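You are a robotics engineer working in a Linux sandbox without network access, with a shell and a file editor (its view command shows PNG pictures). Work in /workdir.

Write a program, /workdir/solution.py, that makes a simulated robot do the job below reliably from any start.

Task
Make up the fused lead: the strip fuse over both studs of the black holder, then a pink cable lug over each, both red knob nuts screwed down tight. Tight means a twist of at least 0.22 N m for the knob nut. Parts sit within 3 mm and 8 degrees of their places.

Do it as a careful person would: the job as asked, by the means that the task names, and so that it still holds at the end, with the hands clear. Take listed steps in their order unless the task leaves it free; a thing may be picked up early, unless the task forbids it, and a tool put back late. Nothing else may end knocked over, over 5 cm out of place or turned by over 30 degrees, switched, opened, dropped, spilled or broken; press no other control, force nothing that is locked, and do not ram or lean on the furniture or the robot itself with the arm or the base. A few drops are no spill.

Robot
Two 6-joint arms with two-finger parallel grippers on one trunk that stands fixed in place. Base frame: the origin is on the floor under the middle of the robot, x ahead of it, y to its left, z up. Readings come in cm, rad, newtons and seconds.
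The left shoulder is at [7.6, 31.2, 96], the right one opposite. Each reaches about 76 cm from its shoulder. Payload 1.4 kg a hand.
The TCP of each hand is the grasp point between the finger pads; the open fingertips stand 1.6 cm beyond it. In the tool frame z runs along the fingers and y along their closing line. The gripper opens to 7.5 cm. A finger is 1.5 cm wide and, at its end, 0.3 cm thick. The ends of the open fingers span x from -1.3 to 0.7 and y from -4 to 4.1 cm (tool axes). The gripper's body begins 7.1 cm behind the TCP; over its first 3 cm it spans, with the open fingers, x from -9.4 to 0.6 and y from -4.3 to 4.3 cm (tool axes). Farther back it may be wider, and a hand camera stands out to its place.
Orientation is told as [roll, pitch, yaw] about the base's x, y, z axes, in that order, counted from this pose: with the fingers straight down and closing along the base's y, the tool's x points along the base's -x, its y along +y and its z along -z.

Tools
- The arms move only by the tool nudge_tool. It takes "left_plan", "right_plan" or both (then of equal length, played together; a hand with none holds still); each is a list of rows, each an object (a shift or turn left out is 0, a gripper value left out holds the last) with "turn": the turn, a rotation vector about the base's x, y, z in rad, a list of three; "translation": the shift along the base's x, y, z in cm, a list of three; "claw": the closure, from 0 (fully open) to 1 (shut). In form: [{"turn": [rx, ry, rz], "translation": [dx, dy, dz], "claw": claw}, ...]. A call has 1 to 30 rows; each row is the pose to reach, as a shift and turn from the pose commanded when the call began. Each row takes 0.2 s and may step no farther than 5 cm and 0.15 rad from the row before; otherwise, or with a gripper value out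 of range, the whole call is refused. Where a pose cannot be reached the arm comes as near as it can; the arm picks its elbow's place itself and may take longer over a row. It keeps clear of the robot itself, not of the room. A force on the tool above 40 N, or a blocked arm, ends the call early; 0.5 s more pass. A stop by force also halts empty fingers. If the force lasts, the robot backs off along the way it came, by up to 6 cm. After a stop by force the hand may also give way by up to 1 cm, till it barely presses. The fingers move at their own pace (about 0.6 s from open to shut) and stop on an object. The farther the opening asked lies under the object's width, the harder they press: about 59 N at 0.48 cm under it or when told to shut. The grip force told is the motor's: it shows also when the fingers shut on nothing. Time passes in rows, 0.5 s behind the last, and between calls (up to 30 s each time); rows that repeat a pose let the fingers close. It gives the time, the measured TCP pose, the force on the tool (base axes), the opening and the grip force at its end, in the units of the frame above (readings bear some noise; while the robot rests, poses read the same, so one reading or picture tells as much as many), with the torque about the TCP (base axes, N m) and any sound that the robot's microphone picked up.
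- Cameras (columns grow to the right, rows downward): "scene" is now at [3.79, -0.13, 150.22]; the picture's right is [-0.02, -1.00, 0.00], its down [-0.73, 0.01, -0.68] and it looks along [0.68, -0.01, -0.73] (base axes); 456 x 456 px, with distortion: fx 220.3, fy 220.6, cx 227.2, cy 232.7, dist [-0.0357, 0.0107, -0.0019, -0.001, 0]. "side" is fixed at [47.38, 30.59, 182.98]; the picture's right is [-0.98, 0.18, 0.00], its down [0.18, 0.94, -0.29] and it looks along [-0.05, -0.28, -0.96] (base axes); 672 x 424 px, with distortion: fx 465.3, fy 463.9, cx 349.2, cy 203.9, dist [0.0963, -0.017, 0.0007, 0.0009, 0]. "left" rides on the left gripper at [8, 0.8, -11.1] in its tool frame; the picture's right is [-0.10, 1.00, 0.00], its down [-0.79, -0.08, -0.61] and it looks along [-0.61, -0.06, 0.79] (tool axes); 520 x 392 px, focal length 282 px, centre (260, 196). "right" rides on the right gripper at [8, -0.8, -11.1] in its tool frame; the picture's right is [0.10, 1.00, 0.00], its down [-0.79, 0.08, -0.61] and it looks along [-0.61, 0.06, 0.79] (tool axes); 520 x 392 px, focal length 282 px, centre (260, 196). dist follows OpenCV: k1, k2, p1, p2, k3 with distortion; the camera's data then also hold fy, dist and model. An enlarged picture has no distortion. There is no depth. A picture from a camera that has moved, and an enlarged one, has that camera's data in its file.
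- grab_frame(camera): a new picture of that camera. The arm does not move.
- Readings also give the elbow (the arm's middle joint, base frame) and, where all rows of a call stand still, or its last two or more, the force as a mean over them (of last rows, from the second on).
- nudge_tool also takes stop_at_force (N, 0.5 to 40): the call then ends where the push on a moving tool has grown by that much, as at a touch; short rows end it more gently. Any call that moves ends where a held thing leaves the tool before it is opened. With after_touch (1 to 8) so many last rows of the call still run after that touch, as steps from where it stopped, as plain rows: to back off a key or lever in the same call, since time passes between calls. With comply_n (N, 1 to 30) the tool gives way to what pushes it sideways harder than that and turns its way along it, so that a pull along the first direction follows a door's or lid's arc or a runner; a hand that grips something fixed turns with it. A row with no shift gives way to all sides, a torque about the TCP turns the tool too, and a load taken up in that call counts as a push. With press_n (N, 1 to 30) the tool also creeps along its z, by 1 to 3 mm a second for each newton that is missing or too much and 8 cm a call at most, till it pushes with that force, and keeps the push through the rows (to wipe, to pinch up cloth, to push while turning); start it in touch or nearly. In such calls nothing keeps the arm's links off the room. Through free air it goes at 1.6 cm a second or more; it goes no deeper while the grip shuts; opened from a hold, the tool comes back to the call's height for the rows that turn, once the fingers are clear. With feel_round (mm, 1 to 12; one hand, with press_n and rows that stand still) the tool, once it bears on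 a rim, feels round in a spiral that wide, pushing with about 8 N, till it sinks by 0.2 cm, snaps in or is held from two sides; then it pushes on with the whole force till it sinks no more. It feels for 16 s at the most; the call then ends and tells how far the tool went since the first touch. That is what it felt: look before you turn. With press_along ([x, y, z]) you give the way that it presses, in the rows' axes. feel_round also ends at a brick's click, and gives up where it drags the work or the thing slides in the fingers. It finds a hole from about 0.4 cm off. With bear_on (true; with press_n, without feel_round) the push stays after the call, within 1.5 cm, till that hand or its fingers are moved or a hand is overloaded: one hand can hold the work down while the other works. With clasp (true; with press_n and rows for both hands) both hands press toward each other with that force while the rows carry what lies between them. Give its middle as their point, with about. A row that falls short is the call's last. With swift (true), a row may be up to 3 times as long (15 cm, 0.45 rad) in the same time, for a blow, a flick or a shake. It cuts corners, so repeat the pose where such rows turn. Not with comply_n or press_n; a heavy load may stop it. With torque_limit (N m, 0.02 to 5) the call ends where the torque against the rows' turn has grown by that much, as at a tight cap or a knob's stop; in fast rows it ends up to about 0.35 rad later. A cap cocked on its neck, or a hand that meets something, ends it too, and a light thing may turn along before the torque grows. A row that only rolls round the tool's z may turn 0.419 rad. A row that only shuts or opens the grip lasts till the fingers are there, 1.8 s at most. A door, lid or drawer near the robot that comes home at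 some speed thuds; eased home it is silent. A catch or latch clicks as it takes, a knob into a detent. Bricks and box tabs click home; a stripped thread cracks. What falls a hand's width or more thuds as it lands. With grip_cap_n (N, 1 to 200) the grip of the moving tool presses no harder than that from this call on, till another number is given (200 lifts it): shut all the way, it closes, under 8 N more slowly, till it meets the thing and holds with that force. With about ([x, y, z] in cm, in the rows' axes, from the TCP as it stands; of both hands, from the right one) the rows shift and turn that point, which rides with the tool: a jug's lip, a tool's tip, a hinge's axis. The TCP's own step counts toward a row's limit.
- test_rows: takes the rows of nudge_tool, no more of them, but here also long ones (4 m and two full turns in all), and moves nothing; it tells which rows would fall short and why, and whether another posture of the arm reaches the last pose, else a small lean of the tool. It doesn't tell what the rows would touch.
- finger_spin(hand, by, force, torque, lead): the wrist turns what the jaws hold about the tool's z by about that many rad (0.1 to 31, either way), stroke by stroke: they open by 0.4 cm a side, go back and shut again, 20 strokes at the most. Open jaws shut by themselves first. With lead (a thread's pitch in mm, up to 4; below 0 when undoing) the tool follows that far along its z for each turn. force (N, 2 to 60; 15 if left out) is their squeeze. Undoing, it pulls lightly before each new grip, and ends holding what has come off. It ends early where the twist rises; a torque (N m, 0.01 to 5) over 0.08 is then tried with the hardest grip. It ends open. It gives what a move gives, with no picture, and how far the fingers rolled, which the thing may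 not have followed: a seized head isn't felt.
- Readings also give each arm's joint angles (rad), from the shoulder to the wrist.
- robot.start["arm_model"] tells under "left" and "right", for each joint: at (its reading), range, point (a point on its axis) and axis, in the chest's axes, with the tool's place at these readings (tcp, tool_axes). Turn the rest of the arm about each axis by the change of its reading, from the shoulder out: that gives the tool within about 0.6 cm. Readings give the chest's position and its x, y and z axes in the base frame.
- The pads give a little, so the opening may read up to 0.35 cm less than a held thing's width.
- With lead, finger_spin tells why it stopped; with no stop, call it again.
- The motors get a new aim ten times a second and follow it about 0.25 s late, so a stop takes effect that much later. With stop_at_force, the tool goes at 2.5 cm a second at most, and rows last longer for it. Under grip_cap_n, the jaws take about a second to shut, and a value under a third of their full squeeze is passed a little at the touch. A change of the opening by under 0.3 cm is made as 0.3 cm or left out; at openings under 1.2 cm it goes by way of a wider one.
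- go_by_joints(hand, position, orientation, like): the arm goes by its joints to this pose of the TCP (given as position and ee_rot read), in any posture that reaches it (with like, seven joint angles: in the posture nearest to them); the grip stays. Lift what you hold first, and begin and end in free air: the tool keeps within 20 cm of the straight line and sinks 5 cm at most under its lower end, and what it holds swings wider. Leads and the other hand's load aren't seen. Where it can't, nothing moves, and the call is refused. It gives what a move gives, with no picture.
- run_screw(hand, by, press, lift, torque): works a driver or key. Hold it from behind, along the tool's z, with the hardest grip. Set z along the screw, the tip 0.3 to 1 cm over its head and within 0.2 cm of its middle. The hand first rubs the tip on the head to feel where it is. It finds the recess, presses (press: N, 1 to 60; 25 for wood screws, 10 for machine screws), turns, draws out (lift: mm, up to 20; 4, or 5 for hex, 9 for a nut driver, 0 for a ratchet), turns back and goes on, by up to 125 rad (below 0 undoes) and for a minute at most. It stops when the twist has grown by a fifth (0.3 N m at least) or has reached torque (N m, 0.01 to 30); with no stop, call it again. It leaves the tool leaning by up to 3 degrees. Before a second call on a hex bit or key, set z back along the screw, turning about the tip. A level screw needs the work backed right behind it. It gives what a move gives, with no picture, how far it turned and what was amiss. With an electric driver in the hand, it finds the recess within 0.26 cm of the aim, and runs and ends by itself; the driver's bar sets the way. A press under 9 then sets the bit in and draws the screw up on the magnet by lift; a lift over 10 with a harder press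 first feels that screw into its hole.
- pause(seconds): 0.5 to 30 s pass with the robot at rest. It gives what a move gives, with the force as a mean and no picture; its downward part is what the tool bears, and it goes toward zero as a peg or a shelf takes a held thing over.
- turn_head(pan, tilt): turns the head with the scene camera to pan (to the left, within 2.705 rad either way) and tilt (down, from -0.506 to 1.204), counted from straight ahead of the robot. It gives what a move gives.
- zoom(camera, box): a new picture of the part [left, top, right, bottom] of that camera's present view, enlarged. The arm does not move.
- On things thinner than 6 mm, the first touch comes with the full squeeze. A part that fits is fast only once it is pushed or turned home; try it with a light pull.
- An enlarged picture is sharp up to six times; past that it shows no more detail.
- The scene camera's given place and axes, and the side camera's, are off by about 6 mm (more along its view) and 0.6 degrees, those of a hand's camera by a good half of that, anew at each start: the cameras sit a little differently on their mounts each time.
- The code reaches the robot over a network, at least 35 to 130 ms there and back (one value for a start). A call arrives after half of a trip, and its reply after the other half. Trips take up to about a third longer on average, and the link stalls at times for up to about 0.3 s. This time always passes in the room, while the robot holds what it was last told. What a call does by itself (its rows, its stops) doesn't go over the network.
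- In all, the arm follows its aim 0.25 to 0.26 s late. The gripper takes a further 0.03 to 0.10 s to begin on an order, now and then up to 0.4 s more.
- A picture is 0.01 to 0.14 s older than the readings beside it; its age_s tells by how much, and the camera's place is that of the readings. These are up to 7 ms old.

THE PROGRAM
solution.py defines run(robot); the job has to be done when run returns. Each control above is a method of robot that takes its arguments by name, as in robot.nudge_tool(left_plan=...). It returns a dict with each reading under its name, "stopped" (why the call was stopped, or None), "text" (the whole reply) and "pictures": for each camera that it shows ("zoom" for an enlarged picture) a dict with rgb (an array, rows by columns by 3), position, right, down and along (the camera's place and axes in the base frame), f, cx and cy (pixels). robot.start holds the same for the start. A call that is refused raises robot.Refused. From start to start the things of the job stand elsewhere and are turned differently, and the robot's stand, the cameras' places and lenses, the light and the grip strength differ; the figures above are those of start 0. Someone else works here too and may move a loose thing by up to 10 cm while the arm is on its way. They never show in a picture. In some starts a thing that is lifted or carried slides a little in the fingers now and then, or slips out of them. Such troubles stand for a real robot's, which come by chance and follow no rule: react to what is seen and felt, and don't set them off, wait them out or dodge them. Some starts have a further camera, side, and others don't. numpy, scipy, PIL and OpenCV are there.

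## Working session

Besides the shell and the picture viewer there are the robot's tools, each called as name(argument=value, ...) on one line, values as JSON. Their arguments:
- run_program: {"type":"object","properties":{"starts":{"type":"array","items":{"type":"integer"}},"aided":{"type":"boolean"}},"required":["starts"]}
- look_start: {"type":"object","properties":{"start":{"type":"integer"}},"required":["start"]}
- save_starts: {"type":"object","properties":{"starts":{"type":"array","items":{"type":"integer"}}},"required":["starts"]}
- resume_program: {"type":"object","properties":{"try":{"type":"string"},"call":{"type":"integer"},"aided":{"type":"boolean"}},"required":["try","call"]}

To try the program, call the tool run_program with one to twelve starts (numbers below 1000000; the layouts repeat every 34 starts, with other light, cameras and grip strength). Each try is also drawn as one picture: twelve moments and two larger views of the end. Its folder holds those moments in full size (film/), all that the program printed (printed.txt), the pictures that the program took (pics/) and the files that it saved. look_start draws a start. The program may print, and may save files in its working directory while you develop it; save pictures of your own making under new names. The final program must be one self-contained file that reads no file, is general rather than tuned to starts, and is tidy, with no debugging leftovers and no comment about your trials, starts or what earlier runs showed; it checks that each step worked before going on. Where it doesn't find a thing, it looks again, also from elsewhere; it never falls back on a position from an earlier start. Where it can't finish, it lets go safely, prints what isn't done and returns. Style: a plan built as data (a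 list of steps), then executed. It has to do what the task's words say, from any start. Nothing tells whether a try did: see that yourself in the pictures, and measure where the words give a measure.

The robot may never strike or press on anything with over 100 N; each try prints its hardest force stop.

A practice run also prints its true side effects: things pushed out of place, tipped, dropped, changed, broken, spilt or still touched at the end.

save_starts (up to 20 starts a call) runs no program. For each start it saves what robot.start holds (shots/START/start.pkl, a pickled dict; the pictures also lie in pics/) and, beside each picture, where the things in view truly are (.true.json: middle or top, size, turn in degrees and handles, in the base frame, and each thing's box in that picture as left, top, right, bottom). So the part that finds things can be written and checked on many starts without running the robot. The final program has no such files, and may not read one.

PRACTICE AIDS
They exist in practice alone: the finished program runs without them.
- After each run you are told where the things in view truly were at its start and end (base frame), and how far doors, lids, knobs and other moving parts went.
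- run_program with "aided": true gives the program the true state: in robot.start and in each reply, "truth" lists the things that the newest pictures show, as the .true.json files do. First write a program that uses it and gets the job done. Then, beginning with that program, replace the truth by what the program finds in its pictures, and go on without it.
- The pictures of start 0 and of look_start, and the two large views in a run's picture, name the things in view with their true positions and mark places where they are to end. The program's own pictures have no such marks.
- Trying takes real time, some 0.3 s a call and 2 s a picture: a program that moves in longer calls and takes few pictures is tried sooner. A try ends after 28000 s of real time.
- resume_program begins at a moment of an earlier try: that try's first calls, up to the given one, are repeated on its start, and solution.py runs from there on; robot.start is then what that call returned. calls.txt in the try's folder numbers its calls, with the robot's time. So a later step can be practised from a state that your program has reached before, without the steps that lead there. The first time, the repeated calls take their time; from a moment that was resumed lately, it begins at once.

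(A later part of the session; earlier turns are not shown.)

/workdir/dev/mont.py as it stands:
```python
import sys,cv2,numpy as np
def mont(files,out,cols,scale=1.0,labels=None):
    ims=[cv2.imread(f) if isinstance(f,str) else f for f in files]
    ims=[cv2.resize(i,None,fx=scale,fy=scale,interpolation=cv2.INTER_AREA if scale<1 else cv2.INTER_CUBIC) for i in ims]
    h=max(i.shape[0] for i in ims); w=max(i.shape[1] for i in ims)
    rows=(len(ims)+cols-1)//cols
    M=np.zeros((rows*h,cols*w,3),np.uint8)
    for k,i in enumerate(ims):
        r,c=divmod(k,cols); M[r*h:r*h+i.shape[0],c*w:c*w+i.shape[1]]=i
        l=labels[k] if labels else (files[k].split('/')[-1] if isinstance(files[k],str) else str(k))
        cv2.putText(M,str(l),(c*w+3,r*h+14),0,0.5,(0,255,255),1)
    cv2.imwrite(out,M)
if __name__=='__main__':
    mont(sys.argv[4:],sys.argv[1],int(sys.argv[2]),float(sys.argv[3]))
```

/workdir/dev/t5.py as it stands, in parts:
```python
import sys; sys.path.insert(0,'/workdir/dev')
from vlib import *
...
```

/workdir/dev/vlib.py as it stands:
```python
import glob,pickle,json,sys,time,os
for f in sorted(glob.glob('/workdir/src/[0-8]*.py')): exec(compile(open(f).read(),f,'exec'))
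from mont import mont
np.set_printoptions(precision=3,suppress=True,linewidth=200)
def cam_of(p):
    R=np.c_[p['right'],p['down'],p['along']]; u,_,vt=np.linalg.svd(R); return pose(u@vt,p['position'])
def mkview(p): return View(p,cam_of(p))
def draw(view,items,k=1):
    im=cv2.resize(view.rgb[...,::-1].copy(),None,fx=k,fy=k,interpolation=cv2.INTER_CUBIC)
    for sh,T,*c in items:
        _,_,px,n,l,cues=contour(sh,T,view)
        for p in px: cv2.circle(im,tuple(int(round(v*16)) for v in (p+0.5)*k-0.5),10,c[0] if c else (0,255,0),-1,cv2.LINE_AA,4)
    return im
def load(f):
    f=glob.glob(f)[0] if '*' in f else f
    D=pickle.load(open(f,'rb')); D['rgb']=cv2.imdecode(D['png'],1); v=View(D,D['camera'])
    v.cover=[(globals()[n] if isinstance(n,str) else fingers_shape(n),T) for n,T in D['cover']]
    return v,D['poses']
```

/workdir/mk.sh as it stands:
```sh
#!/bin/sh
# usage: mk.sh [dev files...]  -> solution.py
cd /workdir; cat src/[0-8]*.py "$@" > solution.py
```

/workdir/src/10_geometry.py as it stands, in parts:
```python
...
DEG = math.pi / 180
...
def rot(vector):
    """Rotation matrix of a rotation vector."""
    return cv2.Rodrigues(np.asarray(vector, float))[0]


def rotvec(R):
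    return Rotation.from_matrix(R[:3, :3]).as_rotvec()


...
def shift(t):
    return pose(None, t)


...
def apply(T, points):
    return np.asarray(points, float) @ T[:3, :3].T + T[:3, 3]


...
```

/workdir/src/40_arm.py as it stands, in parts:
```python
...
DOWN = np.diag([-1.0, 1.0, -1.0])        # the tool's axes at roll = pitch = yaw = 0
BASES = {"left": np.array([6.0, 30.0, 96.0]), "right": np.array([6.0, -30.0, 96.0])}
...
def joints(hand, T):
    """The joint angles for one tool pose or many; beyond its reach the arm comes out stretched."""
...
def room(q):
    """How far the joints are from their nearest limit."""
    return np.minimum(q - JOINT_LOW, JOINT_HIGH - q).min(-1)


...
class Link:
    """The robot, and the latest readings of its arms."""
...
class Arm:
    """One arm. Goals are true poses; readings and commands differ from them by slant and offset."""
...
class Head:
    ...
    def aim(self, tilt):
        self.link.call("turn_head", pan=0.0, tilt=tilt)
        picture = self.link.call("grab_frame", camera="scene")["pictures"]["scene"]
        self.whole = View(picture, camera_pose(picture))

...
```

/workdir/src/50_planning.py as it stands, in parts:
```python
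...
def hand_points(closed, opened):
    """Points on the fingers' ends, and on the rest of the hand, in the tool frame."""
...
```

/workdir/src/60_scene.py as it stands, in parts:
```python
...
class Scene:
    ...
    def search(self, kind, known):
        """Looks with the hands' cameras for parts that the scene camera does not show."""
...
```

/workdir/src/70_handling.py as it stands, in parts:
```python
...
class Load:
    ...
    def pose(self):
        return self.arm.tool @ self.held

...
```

```bash
cd /workdir/runs/024_start58 && cut -c1-150 log.txt | sed 's/N\[42.5,-1.1,84.1\]y-43t0//' | grep -v "settle\|find_hol" | head -90
```

```text
 366    604 plan_screwing -> left [44.32  4.48 85.25] lean8 side0 x4cam hold None
 366    604 begin 
 372    619   check_seat nut 1
 373    619     best_fit -> d003 nut [44.6   4.52 82.79] y65 t2 tr0.78 ERR[ 0.07  0.08 -0.11] true y5 t0
 373    619     off_seat -> [ 0.11 -0.18]
 373    619   truth F[42.5,2.0,82.2]y-90t0 L[42.8,-2.8,82.8]y-79t7 L[42.6,6.8,82.9]y89t8 N[42.5,5.0,84.1]y5t0  H[42.5,2.0,81.3]
 373    619   check_seat -> [ 0.11 -0.18]
 376    622 begin L[42.8,-2.8,82.8]y-79t7 L[42.6,6.8,82.9]y89t8 N[42.5,5.0,84.1]y5t0 
 378    630 stroke -> False gap0 tw[0.09] now-0.07 h0.57 drift[ 0.13 -0.11  0.04]
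 379    630 0 L[42.8,-2.8,82.8]y-79t7 L[42.7,6.8,82.8]y85t8 N[42.5,5.0,84.1]y-54t0 
 381    638 stroke -> False gap0 tw[0.09] now-0.06 h0.55 drift[ 0.13 -0.12 -0.05]
 382    638 1 L[42.8,-2.8,82.8]y-79t7 L[42.7,6.8,82.8]y86t6 N[42.5,5.1,84.1]y-114t0 N[42.5,-1.0,84.1]y-43t0
 384    646 stroke -> False gap0 tw[0.1] now-0.04 h0.53 drift[ 0.12 -0.12 -0.05]
 385    646 2 L[42.8,-2.8,82.8]y-79t7 L[42.7,6.8,82.8]y86t6 N[42.5,5.0,84.0]y-170t0 
 387    653 stroke -> False gap0 tw[0.08] now-0.02 h0.50 drift[ 0.08 -0.08 -0.12]
 388    653 3 L[42.8,-2.8,82.8]y-79t7 L[42.7,6.8,82.8]y85t7 N[42.5,5.0,84.0]y130t0 
 390    661 stroke -> False gap0 tw[0.08] now-0.04 h0.48 drift[ 0.11 -0.07 -0.11]
 391    661 4 L[42.8,-2.8,82.7]y-79t5 L[42.7,6.8,82.8]y85t6 N[42.5,5.0,84.0]y70t0 
 393    669 stroke -> False gap0 tw[0.07] now-0.06 h0.46 drift[ 0.07 -0.1  -0.05]
 394    669 5 L[42.8,-2.8,82.7]y-79t5 L[42.7,6.8,82.8]y85t7 N[42.5,5.0,84.0]y11t0 
 396    676 stroke -> False gap0 tw[0.09] now-0.05 h0.44 drift[ 0.11 -0.15 -0.01]
 397    676 6 L[42.8,-2.8,82.7]y-79t5 L[42.7,6.8,82.8]y85t6 N[42.5,5.0,84.0]y-49t0 
 399    684 stroke -> False gap0 tw[0.08] now-0.05 h0.42 drift[ 0.08 -0.09 -0.08]
 400    684 7 L[42.8,-2.8,82.7]y-79t5 L[42.7,6.8,82.8]y85t6 N[42.5,5.0,83.9]y-109t0 
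 402    692 stroke -> False gap0 tw[0.05] now-0.01 h0.40 drift[ 0.08 -0.07 -0.01]
 404    700 stroke -> False gap0 tw[0.06] now-0.04 h0.38 drift[ 0.25 -0.19  0.16]
 405    700 9 L[42.8,-2.8,82.7]y-79t5 L[42.7,6.8,82.8]y85t6 N[42.5,5.0,83.9]y132t0 
 407    708 stroke -> False gap0 tw[0.1] now-0.06 h0.36 drift[ 0.15 -0.16  0.05]
 409    716 stroke -> False gap0 tw[0.09] now-0.03 h0.34 drift[ 0.17 -0.15 -0.03]
 411    724 stroke -> False gap0 tw[0.07] now-0.07 h0.32 drift[ 0.13 -0.15 -0.08]
 412    724 12 L[42.8,-2.9,82.7]y-79t5 L[44.3,5.0,82.3]y-1t14 N[42.5,5.0,83.8]y-48t0 
 414    732 stroke -> False gap0 tw[0.05] now-0.04 h0.30 drift[ 0.15 -0.18 -0.02]
 416    740 stroke -> False gap0 tw[0.11] now-0.07 h0.28 drift[ 0.19 -0.24 -0.01]
 418    747 stroke -> False gap0 tw[0.09] now-0.06 h0.25 drift[ 0.13 -0.18 -0.16]
 419    747 15 L[42.8,-2.9,82.7]y-79t5 L[44.3,4.9,82.4]y-4t12 N[42.5,5.0,83.8]y133t0 
 421    755 stroke -> False gap0 tw[0.08] now-0.03 h0.23 drift[ 0.12 -0.12 -0.04]
 423    763 stroke -> False gap0 tw[0.06] now-0.01 h0.21 drift[ 0.09 -0.1  -0.04]
 425    771 stroke -> False gap0 tw[0.09] now-0.03 h0.19 drift[ 0.07 -0.09  0.01]
 426    771 18 L[42.8,-2.9,82.7]y-79t5 L[44.3,4.9,82.4]y-5t10 N[42.5,5.0,83.7]y-46t0 
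 428    779 stroke -> False gap0 tw[0.1] now-0.05 h0.17 drift[ 0.12 -0.17  0.12]
 430    787 stroke -> False gap0 tw[0.09] now-0.03 h0.15 drift[ 0.1  -0.15  0.06]
 432    795 stroke -> False gap0 tw[0.05] now-0.07 h0.13 drift[ 0.09 -0.13  0.07]
 433    795 21 L[42.8,-2.8,82.7]y-79t5 L[44.2,4.7,82.4]y-10t9 N[42.5,5.0,83.7]y136t0 
 435    802 stroke -> False gap0 tw[0.12] now-0.05 h0.11 drift[ 0.08 -0.13  0.06]
 437    810 stroke -> False gap0 tw[0.1] now-0.01 h0.09 drift[ 0.12 -0.15  0.17]
 439    818 stroke -> False gap0 tw[0.08] now-0.1 h0.07 drift[ 0.11 -0.13  0.1 ]
 440    818 24 L[42.8,-2.8,82.7]y-79t5 L[44.2,4.6,82.4]y-15t7 N[42.5,5.0,83.6]y-35t0 
 442    827 stroke -> False gap0 tw[0.17] now-0.04 h0.05 drift[ 0.1  -0.12  0.11]
 444    835 stroke -> False gap0 tw[0.1] now-0.03 h0.03 drift[ 0.18 -0.14  0.14]
 446    843 stroke -> False gap0 tw[0.07] now-0.01 h0.00 drift[ 0.19 -0.17  0.1 ]
 447    843 27 L[42.8,-2.8,82.7]y-79t5 L[44.2,4.5,82.5]y-19t5 N[42.5,5.0,83.5]y153t0 
 449    851 stroke -> False gap0 tw[0.08] now-0.03 h-0.02 drift[ 0.19 -0.15  0.07]
 451    859 stroke -> False gap0 tw[0.11] now-0.05 h-0.04 drift[ 0.16 -0.16 -0.01]
 455    869 stroke -> False gap0 tw[0.05 0.06 0.08] now-0.08 h-0.06 drift[ 0.1  -0.12 -0.08]
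 456    869 30 L[42.8,-2.8,82.7]y-79t5 L[44.1,4.5,82.5]y-19t3 N[42.5,5.0,83.5]y-27t0 
 460    880 stroke -> False gap0 tw[0.11 0.06 0.08] now-0.04 h-0.08 drift[ 0.13 -0.18  0.09]
 464    890 stroke -> False gap0 tw[0.08 0.1  0.08] now-0.07 h-0.10 drift[ 0.1  -0.16  0.04]
 468    901 stroke -> False gap0 tw[0.06 0.08 0.07] now-0.03 h-0.12 drift[ 0.12 -0.15  0.03]
 469    901 33 L[42.8,-2.8,82.7]y-79t5 L[44.1,4.5,82.5]y-19t1 N[42.5,5.0,83.4]y153t0 
 473    911 stroke -> False gap0 tw[0.1  0.07 0.06] now-0.04 h-0.14 drift[ 0.19 -0.22  0.08]
 477    921 stroke -> False gap0 tw[0.05 0.16 0.26] now-0.05 h-0.16 drift[ 0.15 -0.19 -0.01]
 479    926 stroke -> True gap0 tw[0.16 0.26 0.22] now0.44 h-0.16 drift[ 0.15 -0.19 -0.01]
 480    926 36 L[42.8,-2.8,82.7]y-79t5 L[44.1,4.5,82.5]y-19t0 N[42.5,5.0,83.4]y35t0 
 482    930 check_seat nut 1
 483    930   best_fit -> d005 nut [44.48  4.46 82.14] y-26 t2 tr0.77 ERR[-0.    0.06 -0.07] true y35 t0
 483    930 truth F[42.4,2.0,82.2]y-90t0 L[42.8,-2.8,82.7]y-79t5 L[44.1,4.5,82.5]y-19t0 N[42.5,5.0,83.4]y35t0  H[42.5,2.0,81.3]
 483    930 check_seat -> [ 0.03 -0.83]
 483    930 CKPT
 484    936 plan_screwing -> right [44.32 -1.66 85.25] lean8 side0 x17cam hold None
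 484    936 begin 
 491    952   check_seat nut -1
 492    952     best_fit -> d008 nut [44.5  -1.69 82.88] y16 t2 tr0.83 ERR[-0.02 -0.01 -0.02] true y-43 t0
 492    952     off_seat -> [ 0.08 -0.09]
 492    952   truth F[42.4,2.0,82.2]y-90t0 L[42.8,-2.8,82.7]y-79t5 L[44.1,4.5,82.5]y-19t0 N[42.5,5.0,83.4]y35t0  H[42.5,2.0,81.
 492    952   check_seat -> [ 0.08 -0.09]
 495    956 begin L[42.8,-2.8,82.7]y-79t5 L[44.1,4.5,82.5]y-19t0 N[42.5,5.0,83.4]y35t0 
 497    963 stroke -> False gap0 tw[0.11] now-0.06 h0.66 drift[-0.07 -0.05 -0.18]
 498    963 0 L[42.8,-2.8,82.7]y-79t5 L[44.1,4.5,82.5]y-19t0 N[42.5,5.0,83.4]y35t0 N[42.5,-1.1,84.1]y-102t0
 500    971 stroke -> False gap0 tw[0.1] now-0.09 h0.64 drift[-0.16 -0.08 -0.26]
 501    971 1 L[42.8,-2.8,82.7]y-79t5 L[44.0,4.5,82.5]y-19t0 N[42.5,5.0,83.4]y35t0 N[42.5,-1.1,84.1]y-160t0
 503    980 stroke -> False gap0 tw[0.06] now-0.06 h0.62 drift[-0.14 -0.09 -0.27]
 504    980 2 L[42.8,-2.8,82.7]y-79t5 L[44.0,4.5,82.5]y-19t0 N[42.5,5.0,83.4]y35t0 N[42.5,-1.1,84.0]y140t0
 506    988 stroke -> False gap0 tw[0.06] now-0.08 h0.60 drift[-0.08 -0.05 -0.28]
 507    988 3 L[42.8,-2.8,82.7]y-79t5 L[44.0,4.5,82.5]y-19t0 N[42.5,5.0,83.4]y35t0 N[42.5,-1.1,84.0]y80t0
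 509    996 stroke -> False gap0 tw[0.08] now-0.08 h0.58 drift[-0.17 -0.13 -0.27]
 510    996 4 L[42.8,-2.8,82.7]y-79t5 L[44.0,4.5,82.5]y-19t0 N[42.5,5.0,83.4]y35t0 N[42.5,-1.1,84.0]y23t0
 512   1003 stroke -> False gap0 tw[0.05] now-0.06 h0.56 drift[-0.11 -0.04 -0.26]
 513   1003 5 L[42.8,-2.8,82.7]y-79t5 L[44.0,4.5,82.5]y-19t0 N[42.5,5.0,83.4]y35t0 N[42.5,-1.1,84.0]y-37t0
 515   1012 stroke -> False gap0 tw[0.08] now-0.04 h0.54 drift[-0.13 -0.05 -0.28]
 516   1012 6 L[42.8,-2.8,82.7]y-79t5 L[44.0,4.5,82.5]y-19t0 N[42.5,5.0,83.4]y35t0 N[42.5,-1.1,84.0]y-97t0
```

```bash
cd /workdir/runs/024_start58 && awk '$1>=517' log.txt | sed 's/L\[44.[0-9],4.5,82.5\]y-[0-9]*t0//; s/N\[42.5,5.0,83.4\]y35t0//' | grep " [0-9]* L\[\|tw\[.* .*\] now" | cut -c1-110 | head -30
```

```text
 519   1019 7 L[42.8,-2.8,82.7]y-79t5   N[42.5,-1.1,83.9]y-156t0
 524   1036 9 L[42.8,-2.8,82.7]y-79t5   N[42.5,-1.1,83.9]y85t0
 531   1059 12 L[42.8,-2.8,82.7]y-79t5   N[42.5,-1.1,83.8]y-94t0
 538   1082 15 L[42.4,-2.9,82.7]y-92t5   N[42.5,-1.1,83.8]y87t0
 545   1106 18 L[41.4,-2.5,82.6]y-124t9   N[42.5,-1.1,83.7]y-91t0
 552   1129 21 L[40.7,-1.4,82.4]y-169t8  N[42.5,5.1,83.4]y35t0 N[42.5,-1.0,83.7]y91t0
 559   1152 24 L[40.8,-0.4,82.5]y155t6   N[42.5,-1.1,83.6]y-82t0
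 566   1176 27 L[41.1,-0.1,82.5]y145t4   N[42.5,-1.1,83.5]y100t0
 574   1202 stroke -> False gap0 tw[0.1  0.09 0.14] now-0.08 h0.04 drift[-0.07 -0.02 -0.33]
 575   1202 30 L[41.1,-0.1,82.5]y144t3   N[42.5,-1.1,83.5]y-77t0
 579   1212 stroke -> False gap0 tw[0.08 0.07 0.1 ] now-0.05 h0.02 drift[-0.06 -0.02 -0.29]
 583   1222 stroke -> False gap0 tw[0.1  0.07 0.09] now-0.1 h-0.00 drift[-0.18 -0.16 -0.31]
 587   1233 stroke -> False gap0 tw[0.07 0.09 0.08] now-0.08 h-0.03 drift[-0.12 -0.1  -0.31]
 588   1233 33 L[41.1,-0.1,82.5]y144t1   N[42.5,-1.1,83.4]y109t0
 592   1243 stroke -> False gap0 tw[0.09 0.06 0.09] now-0.06 h-0.05 drift[-0.09 -0.06 -0.23]
 595   1250 stroke -> True gap0 tw[0.09 0.11 0.16] now0.41 h-0.05 drift[-0.09 -0.06 -0.23]
 596   1250 35 L[41.1,-0.1,82.5]y144t0   N[42.4,-1.1,83.4]y-8t0
```

View /workdir/start0/pics/000_side.png

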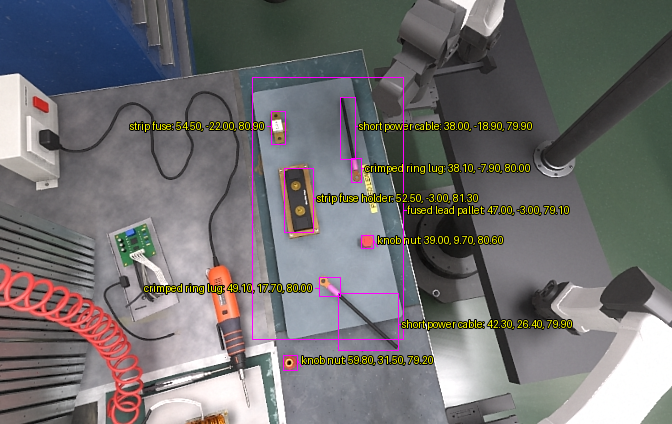

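```bash
cd /workdir
cat > dev/y2.py <<'EOF'
def run(robot):
    link=Link(robot); rng=np.random.default_rng(int(abs(robot.start['left_position'][0]*1000))); out=[]
    hand='right' if rng.random()<.5 else 'left'; arm=Arm(link,hand)
    while len(out)<450:
        lean,az,roll=rng.uniform(0,56*DEG),rng.uniform(-np.pi,np.pi),rng.uniform(-np.pi,np.pi)
        T=pose(rot(lean*np.array([np.cos(az),np.sin(az),0]))@rot(roll*Z)@DOWN,(rng.uniform(15,30),-arm.side*rng.uniform(-42,14),rng.uniform(79.5,86)))
        if room(joints(hand,T))<.05: continue
        ends,rest=hand_points(2,4); P=apply(T,np.r_[ends,rest]); d=np.hypot(np.maximum(P[:,0]-15.1,0),np.maximum(np.abs(P[:,2]-84.4)-.9,0)).min()
        if d<.3 or (d>5 and rng.random()<.8): continue
        up=shift((6,0,10))@T
        rows=[{'translation':(A[:3,3]-arm.aim[:3,3]).tolist(),'turn':rotvec(A[:3,:3]@arm.aim[:3,:3].T).tolist()} for A in (up,shift((6,0,0))@T,T)]
        out.append((hand,T,robot.test_rows(**{hand+'_plan':rows})['text']))
    pickle.dump(out,open('body.pkl','wb'))
EOF
./mk.sh dev/log.py dev/y2.py
```

```text
(no output)
```

run_program(starts=[58,73,78], aided=true)

```text
start 58: the program ran to its end; ended at 52 s after 450 calls; force stops 0; side effects: none; picture: runs/025_start58/film.png
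truly, at the start (base frame, cm): strip fuse middle [44.5, -17.0, 80.9], turned -90.0 degrees; crimped ring lug middle [36.7, 3.0, 80.0], turned 90.0 degrees; crimped ring lug middle [32.9, -16.2, 80.0], turned 30.0 degrees; knob nut middle [39.3, 20.5, 80.6], turned -43.0 degrees; knob nut middle [27.1, 5.3, 80.6], turned 32.0 degrees; short power cable middle [36.8, 14.0, 79.9]; fused lead pallet middle [37.0, 2.0, 79.1], turned -90.0 degrees; short power cable middle [42.4, -10.6, 79.9]; strip fuse holder middle [42.5, 2.0, 81.3], turned -90.0 degrees; direction switch middle [61.1, 24.1, 82.6], slid to 0.0 (shut 0.0, open 0.9); electric screwdriver middle [61.5, 23.8, 80.2], turned -83.0 degrees
truly, at the end (base frame, cm): strip fuse middle [44.5, -17.0, 80.9], turned -90.0 degrees; crimped ring lug middle [36.7, 3.0, 80.0], turned 90.0 degrees; crimped ring lug middle [32.9, -16.2, 80.0], turned 30.0 degrees; knob nut middle [39.3, 20.5, 80.6], turned -43.0 degrees; knob nut middle [27.1, 5.3, 80.6], turned 32.0 degrees; short power cable middle [36.8, 14.0, 79.9]; fused lead pallet middle [37.0, 2.0, 79.1], turned -90.0 degrees; short power cable middle [42.4, -10.6, 79.9]; strip fuse holder middle [42.5, 2.0, 81.3], turned -90.0 degrees; direction switch middle [61.1, 24.1, 82.6], slid to 0.0 (shut 0.0, open 0.9); electric screwdriver middle [61.5, 23.8, 80.2], turned -83.0 degrees
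truly, parts that move: direction switch slides from 0 (shut) to 9 (open) mm: 0 at the start, 0 to 0 on the way, 0 at the end

start 73: the program ran to its end; ended at 29 s after 450 calls; force stops 0; side effects: none; picture: runs/025_start73/film.png
truly, at the start (base frame, cm): strip fuse middle [44.5, -27.0, 80.9], turned -90.0 degrees; crimped ring lug middle [22.9, -13.7, 79.6], turned -65.0 degrees; crimped ring lug middle [35.1, -7.3, 80.0], turned 89.0 degrees; knob nut middle [38.0, 11.1, 80.6], turned 46.0 degrees; knob nut middle [30.7, -0.1, 80.6], turned -122.0 degrees; short power cable middle [27.7, -23.7, 79.8]; short power cable middle [35.2, 3.7, 79.9]; fused lead pallet middle [37.0, -8.0, 79.1], turned -90.0 degrees; strip fuse holder middle [42.5, -8.0, 81.3], turned -90.0 degrees; direction switch middle [61.1, 14.1, 82.6], slid to 0.0 (shut 0.0, open 0.9); electric screwdriver middle [61.5, 13.8, 80.2], turned -83.0 degrees; torque ring middle [60.0, 23.8, 80.2], turned to -0.0 degrees (shut -60.0, open 60.0); screwdriver trigger middle [63.1, 18.7, 80.2], turned to -0.0 degrees (shut 0.0, open 6.0); screwdriver cord middle [68.6, -26.8, 78.5]; screwdriver bit middle [59.5, 27.9, 80.2], turned to -0.0 degrees (shut 0.0, open 360.0)
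truly, at the end (base frame, cm): strip fuse middle [44.5, -27.0, 80.9], turned -90.0 degrees; crimped ring lug middle [22.9, -13.7, 79.6], turned -65.0 degrees; crimped ring lug middle [35.1, -7.3, 80.0], turned 89.0 degrees; knob nut middle [38.0, 11.1, 80.6], turned 46.0 degrees; knob nut middle [30.7, -0.1, 80.6], turned -122.0 degrees; short power cable middle [27.7, -23.7, 79.8]; short power cable middle [35.2, 3.7, 79.9]; fused lead pallet middle [37.0, -8.0, 79.1], turned -90.0 degrees; strip fuse holder middle [42.5, -8.0, 81.3], turned -90.0 degrees; direction switch middle [61.1, 14.1, 82.6], slid to 0.0 (shut 0.0, open 0.9); electric screwdriver middle [61.5, 13.8, 80.2], turned -83.0 degrees; torque ring middle [60.0, 23.8, 80.2], turned to -0.0 degrees (shut -60.0, open 60.0); screwdriver trigger middle [63.1, 18.7, 80.2], turned to -0.0 degrees (shut 0.0, open 6.0); screwdriver cord middle [68.6, -26.8, 78.5]; screwdriver bit middle [59.5, 27.9, 80.2], turned to -0.0 degrees (shut 0.0, open 360.0)
truly, parts that move: direction switch slides from 0 (shut) to 9 (open) mm: 0 at the start, 0 to 0 on the way, 0 at the end; torque ring turns from -60 (shut) to 60 (open) degrees: -0 at the start, -0 to -0 on the way, -0 at the end; screwdriver trigger turns from 0 (shut) to 6 (open) degrees: -0 at the start, -0 to -0 on the way, -0 at the end; screwdriver bit turns from 0 (shut) to 360 (open) degrees: -0 at the start, -0 to -0 on the way, -0 at the end

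start 78: the program ran to its end; ended at 19 s after 450 calls; force stops 0; side effects: none; picture: runs/025_start78/film.png
truly, at the start (base frame, cm): strip fuse middle [39.5, -22.0, 80.9], turned -90.0 degrees; crimped ring lug middle [27.7, -4.4, 80.1], turned -2.0 degrees; crimped ring lug middle [42.9, 10.0, 80.0], turned 113.0 degrees; knob nut middle [17.5, -10.8, 79.3], turned 95.0 degrees; knob nut middle [29.7, 11.9, 80.6], turned 153.0 degrees; fused lead pallet middle [32.0, -3.0, 79.1], turned -90.0 degrees; strip fuse holder middle [37.5, -3.0, 81.3], turned -90.0 degrees; short power cable middle [38.5, 20.1, 79.9]; short power cable middle [32.7, -10.8, 79.9]; direction switch middle [56.1, 19.1, 82.6], slid to 0.0 (shut 0.0, open 0.9); electric screwdriver middle [56.5, 18.8, 80.2], turned -83.0 degrees; screwdriver cord middle [63.6, -21.8, 78.5]; torque ring middle [55.0, 28.8, 80.2], turned to -0.0 degrees (shut -60.0, open 60.0); screwdriver trigger middle [58.1, 23.7, 80.2], turned to -0.0 degrees (shut 0.0, open 6.0); screwdriver bit middle [54.5, 32.9, 80.2], turned to -0.0 degrees (shut 0.0, open 360.0)
truly, at the end (base frame, cm): strip fuse middle [39.5, -22.0, 80.9], turned -90.0 degrees; crimped ring lug middle [27.7, -4.4, 80.1], turned -2.0 degrees; crimped ring lug middle [42.9, 10.0, 80.0], turned 113.0 degrees; knob nut middle [17.5, -10.8, 79.3], turned 95.0 degrees; knob nut middle [29.7, 11.9, 80.6], turned 153.0 degrees; fused lead pallet middle [32.0, -3.0, 79.1], turned -90.0 degrees; strip fuse holder middle [37.5, -3.0, 81.3], turned -90.0 degrees; short power cable middle [38.5, 20.1, 79.9]; short power cable middle [32.7, -10.8, 79.9]; direction switch middle [56.1, 19.1, 82.6], slid to 0.0 (shut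 0.0, open 0.9); electric screwdriver middle [56.5, 18.8, 80.2], turned -83.0 degrees; screwdriver cord middle [63.6, -21.8, 78.5]; torque ring middle [55.0, 28.8, 80.2], turned to -0.0 degrees (shut -60.0, open 60.0); screwdriver trigger middle [58.1, 23.7, 80.2], turned to -0.0 degrees (shut 0.0, open 6.0); screwdriver bit middle [54.5, 32.9, 80.2], turned to -0.0 degrees (shut 0.0, open 360.0)
truly, parts that move: direction switch slides from 0 (shut) to 9 (open) mm: 0 at the start, 0 to 0 on the way, 0 at the end; torque ring turns from -60 (shut) to 60 (open) degrees: -0 at the start, -0 to -0 on the way, -0 at the end; screwdriver trigger turns from 0 (shut) to 6 (open) degrees: -0 at the start, -0 to -0 on the way, -0 at the end; screwdriver bit turns from 0 (shut) to 360 (open) degrees: -0 at the start, -0 to -0 on the way, -0 at the end
```

```bash
cd /workdir && cat > /tmp/a.py <<'EOF'
import sys,re,collections; sys.path.insert(0,'/workdir/dev')
from vlib import *
D=sum((pickle.load(open(f,'rb')) for f in glob.glob('runs/025_*/body.pkl')),[])
print(collections.Counter(re.sub(r'short by [\d.]+ cm and [\d.]+ rad','',t)[:110] for h,T,t in D).most_common(8))
rows=[]
for h,T,t in D:
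    m=re.search(r"\(row (\d): the arm would meet the robot's body; short by ([\d.]+) cm",t)
    if m and m[1]=='3': rows.append((h,T,float(m[2])))
    elif 'fall short' not in t or 'no row' in t.lower(): rows.append((h,T,0.0))
print(len(rows),sum(r[2]>0 for r in rows))
pickle.dump(rows,open('/tmp/body.pkl','wb'))
ends,rest=hand_points(2,7.5); P=np.r_[ends,rest]
def dist(T):
    Q=apply(T,P); d=np.hypot(np.maximum(Q[:,0]-15.1,0),np.maximum(np.abs(Q[:,2]-84.4)-.9,0)); return d.min(),P[d.argmin()]
import matplotlib; matplotlib.use('Agg')
EOF
python3 /tmp/a.py 2>&1 | tail -12; cat >> /tmp/a.py <<'EOF'
EOF
sed -i '$d' /tmp/a.py; cat >> /tmp/a.py <<'EOF'
for lo,hi in((0,1),(1,2),(2,3),(3,4),(4,5),(5,7),(7,20)):
    r=[(s>0) for h,T,s in rows if lo<=dist(T)[0]<hi]; print(lo,hi,len(r),sum(r))
print('contact poses')
for h,T,s in [r for r in rows if r[2]>0][:25]:
    C=shift((s,0,0))@T; print(h,C[:3,3].round(1),s,round(dist(C)[0],1),dist(C)[1].round(1))
EOF
python3 /tmp/a.py | tail -34
```

```text
[('every row is in reach', 521), ('right hand would fall short: row 1, 2, 3 (row 1: the arm would meet the other arm; ; no clear posture reaches ', 260), ("right hand would fall short: row 3 (row 3: the arm would meet the robot's body; ; no clear posture reaches the", 155), ('left hand would fall short: row 1, 2, 3 (row 1: the arm would meet the other arm; ; no clear posture reaches t', 94), ("left hand would fall short: row 3 (row 3: the arm would meet the robot's body; ; no clear posture reaches the ", 82), ('right hand would fall short: row 1 (row 1: joint 4 at its end (1 is at the shoulder); ; another posture of the', 38), ('right hand would fall short: row 1, 2, 3 (row 1: joint 4 at its end (1 is at the shoulder); ; no clear posture', 25), ('left hand would fall short: row 1 (row 1: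 joint 4 at its end (1 is at the shoulder); ; another posture of the ', 21)]
758 237
Traceback (most recent call last):
  File "/tmp/a.py", line 15, in <module>
    import matplotlib; matplotlib.use('Agg')
    ^^^^^^^^^^^^^^^^^
ModuleNotFoundError: No module named 'matplotlib'
758 237
0 1 211 189
1 2 150 34
2 3 142 6
3 4 113 5
4 5 68 3
5 7 39 0
7 20 35 0
contact poses
right [ 18.9 -27.9  84.4] 0.4 1.5 [ 0.6 -4.   1.6]
right [ 22.5 -33.9  82.8] 2.1 1.7 [ 0.6 -5.3 -3. ]
right [ 20.1 -12.2  84.2] 1.1 1.4 [ 0.6 -4.5 -1.1]
right [ 22.7 -41.6  83.1] 1.2 0.9 [-5.1 -5.3 -3. ]
right [ 22.3 -30.   83.9] 1.2 1.1 [-5.1 -4.  -3. ]
right [ 21.2 -38.   81.6] 2.4 1.7 [ 0.6 -5.3 -3. ]
right [ 21.7 -25.6  80.7] 3.4 3.0 [ 9.5  2.2 -9.6]
right [ 20.9 -41.1  85.1] 0.4 1.5 [ 0.6 -4.   1.6]
right [ 27.1 -24.8  83.5] 0.8 1.6 [-9.  -6.2 -4.9]
right [ 22.4 -28.1  82.6] 5.5 6.8 [ 0.6 -3.8 -1.1]
right [ 21.3 -41.8  83.7] 2.0 1.7 [ 0.6 -5.3 -3. ]
right [ 25.8 -27.1  79.6] 1.4 1.0 [-9.   6.2 -4.9]
right [ 22.6 -31.2  84.3] 4.7 4.8 [ 0.6  5.5 -7.1]
right [ 20.7 -22.6  85.2] 2.4 1.4 [0.6 4.  1.6]
right [ 21.2 -32.5  80.4] 0.4 2.4 [ 0.6 -6.2 -4.9]
right [ 25.1 -28.9  85.9] 5.0 7.8 [ 9.5  2.2 -9.6]
right [ 20.9 -35.5  85.8] 0.5 3.3 [ 0.6 -4.   1.6]
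right [ 22.2 -16.7  82.7] 2.9 1.7 [ 0.6  6.2 -4.9]
right [ 21.  -17.1  81.2] 0.6 1.4 [ 0.6  5.3 -3. ]
right [ 20.9 -11.7  81.8] 0.9 1.7 [ 0.6 -5.3 -3. ]
right [20.8 -7.7 81.3] 1.4 1.4 [ 0.6 -6.2 -4.9]
right [ 21.5 -18.2  80.1] 1.1 1.5 [ 0.6  6.2 -4.9]
right [ 21.4 -13.7  81.8] 2.1 1.5 [-5.1  5.3 -3. ]
right [ 22.3 -28.   85.9] 3.4 6.1 [0.6 4.2 0.4]
right [ 24.3 -34.   81.1] 1.9 0.8 [-9.  -6.2 -4.9]
```

```bash
cd /workdir && cat > /tmp/b.py <<'EOF'
import sys,re,collections; sys.path.insert(0,'/workdir/dev')
from vlib import *
rows=pickle.load(open('/tmp/body.pkl','rb'))
ends,rest=hand_points(2,7.5); P=np.r_[ends,rest]
def f(h,T):
    Q=apply(T,P); d=np.hypot(np.maximum(Q[:,0]-15.1,0),np.maximum(np.abs(Q[:,2]-84.4)-.9,0))
    b=np.hypot(*(Q[:,:2]-BASES[h][:2]).T); i=np.where(Q[:,2]>85,b,99).argmin()
    return d.min(),b[i],Q[i,2],P[i],P[d.argmin()]
F=[(f(h,T),s,h,T) for h,T,s in rows]
print('collide with plate distance>1.6')
for (d,b,z,p,pp),s,h,T in F:
    if s>0 and d>1.6: print(round(d,1),round(b,1),round(z),p.round(),pp.round(),s,joints(h,T).round(1))
print('free, smallest base distance',[(round(x[0][1],1),round(x[0][2])) for x in sorted([x for x in F if x[1]==0],key=lambda x:x[0][1])[:12]])
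print('free, smallest plate distance',[(round(x[0][0],1),*x[0][4].round().tolist()) for x in sorted([x for x in F if x[1]==0],key=lambda x:x[0][0])[:30]])
for t in json.load(open(glob.glob('shots/10/pics/*side*.true.json')[0] if glob.glob('shots/10/pics/*side*.true.json') else glob.glob('shots/10/pics/*right*.true.json')[0]))['things'][:6]: print(t)
EOF
python3 /tmp/b.py | cut -c1-700; ls shots/10/pics
```

```text
collide with plate distance>1.6
2.0 5.6 90 [ 10.  -2. -10.] [ 1. -6. -5.] 0.4 [-0.3 -0.   2.6  0.5 -0.  -0.3]
3.9 2.6 97 [ 10.  -2. -13.] [ 1.  5. -1.] 5.0 [ 0.3 -0.4  2.6  0.8 -0.2 -0.1]
2.8 6.2 96 [ 10.  -2. -10.] [ 1. -4.  2.] 0.5 [-0.3 -0.1  2.4  0.9 -0.1 -0.2]
2.7 3.9 96 [ 10.   0. -10.] [1. 4. 0.] 3.4 [ 0.2 -0.2  2.5  0.9 -0.1 -0.1]
3.5 6.4 96 [ 10.   0. -10.] [1. 4. 2.] 0.6 [ 0.2 -0.1  2.4  0.9  0.1  0. ]
4.3 5.1 94 [ 10.   0. -13.] [ 1. -5. -3.] 1.9 [-0.2 -0.2  2.6  0.6 -0.1 -0. ]
2.6 4.8 93 [ 10.  -2. -10.] [ 1. -5. -3.] 1.9 [-0.2  0.   2.5  0.7  0.2 -0. ]
1.6 5.1 94 [ 10.  -2. -10.] [ 1. -5. -1.] 1.3 [-0.   0.1  2.5  0.8  0.2 -0.2]
3.7 5.1 96 [ 10.   2. -13.] [1. 4. 0.] 0.9 [ 0.  -0.   2.6  0.7 -0.7  0. ]
4.1 3.6 93 [ 10.   0. -13.] [ 10.  -2. -10.] 2.6 [ 0.1 -0.4  2.7  0.5  0.2  0. ]
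3.7 4.6 93 [ 10.   0. -10.] [ 1. -5. -3.] 2.7 [-0.1 -0.1  2.6  0.7  0.  -0. ]
3.3 6.7 93 [ 10.   0. -10.] [ 1. -5. -3.] 0.6 [-0.5 -0.   2.5  0.7  0.2  0. ]
2.6 18.1 93 [ 10.   2. -10.] [ 1. -4.  0.] 0.9 [-0.5  0.8  2.   1.  -0.6  0.3]
2.1 4.9 94 [ 10.  -2. -13.] [ 1. -6. -5.] 1.3 [-0.6 -0.3  2.8  0.5  0.5 -0.3]
4.2 5.3 91 [ 10.   0. -10.] [ 1.  5. -3.] 1.4 [ 0.2  0.   2.6  0.6 -0.1 -0.1]
1.9 13.1 86 [ 1. -6. -5.] [ 1. -5. -3.] 0.5 [-0.5  0.5  2.2  0.9  0.1 -0.7]
1.7 7.9 91 [ 10.  -2. -10.] [ 1.  5. -3.] 0.4 [ 0.5  0.2  2.5  0.7  0.1 -0.4]
2.1 2.7 95 [ 10.  -2. -10.] [ 1. -4.  0.] 4.1 [-0.1 -0.3  2.6  0.9  0.1 -0.1]
free, smallest base distance [(np.float64(3.8), 91), (np.float64(4.9), 98), (np.float64(5.0), 88), (np.float64(5.0), 99), (np.float64(5.1), 91), (np.float64(5.1), 95), (np.float64(5.5), 99), (np.float64(5.6), 101), (np.float64(5.9), 94), (np.float64(5.9), 95), (np.float64(5.9), 90), (np.float64(5.9), 91)]
free, smallest plate distance [(np.float64(0.0), -9.0, -6.0, -5.0), (np.float64(0.3), 10.0, 2.0, -13.0), (np.float64(0.4), 10.0, 0.0, -10.0), (np.float64(0.4), -9.0, -6.0, -11.0), (np.float64(0.6), 10.0, 2.0, -10.0), (np.float64(0.7), 10.0, -2.0, -10.0), (np.float64(0.7), 10.0, -2.0, -10.0), (np.float64(0.7), -9.0, -6.0, -5.0), (np.float64(0.8), 1.0, 6.0, -5.0), (np.float64(0.8), 10.0, -2.0, -10.0), (np.float64(0.8), 10.0, 2.0, -10.0), (np.float64(0.8), 10.0, 2.0, -10.0), (np.float64(0.9), 10.0, -2.0, -10.0), (np.float64(0.9), -9.0, 6.0, -11.0), (np.float64(0.9), -5.0, -5.0, -3.0), (np.float64(0.9), 10.0, -2.0, -10.0), (np.float64(0.9), -9.0, -6.0, -5.0), (np.float64(0.9), 1.0, -6.0, -11.0),
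{'name': 'strip fuse', 'centre': [39.5, -22.0, 80.9], 'size': [8.4, 2.3, 1.4], 'yaw': -90.0, 'tilt': 0, 'foot_top_z': [80.2, 81.6], 'box': [480, 318, 503, 360]}
{'name': 'crimped ring lug', 'centre': [27.7, -4.4, 80.1], 'size': [5.5, 2.0, 1.3], 'yaw': -2.0, 'tilt': 1, 'foot_top_z': [79.4, 80.7], 'box': [383, 239, 417, 251]}
{'name': 'crimped ring lug', 'centre': [42.9, 10.0, 80.0], 'size': [5.5, 2.0, 1.3], 'yaw': 113.0, 'tilt': 0, 'foot_top_z': [79.4, 80.7], 'box': [465, 137, 488, 167]}
{'name': 'knob nut', 'centre': [17.5, -10.8, 79.3], 'size': [2.9, 2.9, 2.4], 'yaw': 95.0, 'tilt': 90, 'foot_top_z': [77.5, 81.2], 'box': [334, 282, 351, 301]}
{'name': 'knob nut', 'centre': [29.7, 11.9, 80.6], 'size': [2.9, 2.9, 2.4], 'yaw': 153.0, 'tilt': 0, 'foot_top_z': [79.4, 81.8], 'box': [391, 139, 407, 157]}
{'name': 'short power cable', 'centre': [38.5, 20.1, 79.9], 'corners': [[41.8, 12.6, 80.0], [35.3, 27.7, 79.8], [35.3, 27.7, 79.8], [41.8, 12.6, 80.0]], 'top_z': 80.0, 'box': [458, 129, 469, 140]}
000_left.json
000_left.png
000_left.true.json
000_right.json
000_right.png
000_right.true.json
000_scene.json
000_scene.png
000_scene.true.json
000_side.json
000_side.png
000_side.true.json
```

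```bash
cd /workdir && python3 - <<'EOF'
import cv2,json,sys
sys.path.insert(0,'dev'); from mont import mont
ims=[]
for c in('side','right'):
    im=cv2.imread(f'shots/10/pics/000_{c}.png'); T=[t for t in json.load(open(f'shots/10/pics/000_{c}.true.json'))['things'] if t['name']=='knob nut' and t['centre'][0]<20]
    print(c,T and T[0].get('box'),im.shape)
    if T and T[0].get('box'):
        b=T[0]['box']; x,y=(b[0]+b[2])//2,(b[1]+b[3])//2; ims.append(cv2.resize(im[max(0,y-60):y+60,max(0,x-80):x+80],None,fx=4,fy=4,interpolation=cv2.INTER_CUBIC))
mont(ims,'/tmp/m.png',2)
EOF
```

```text
side [334, 282, 351, 301] (424, 672, 3)
right None (392, 520, 3)
```

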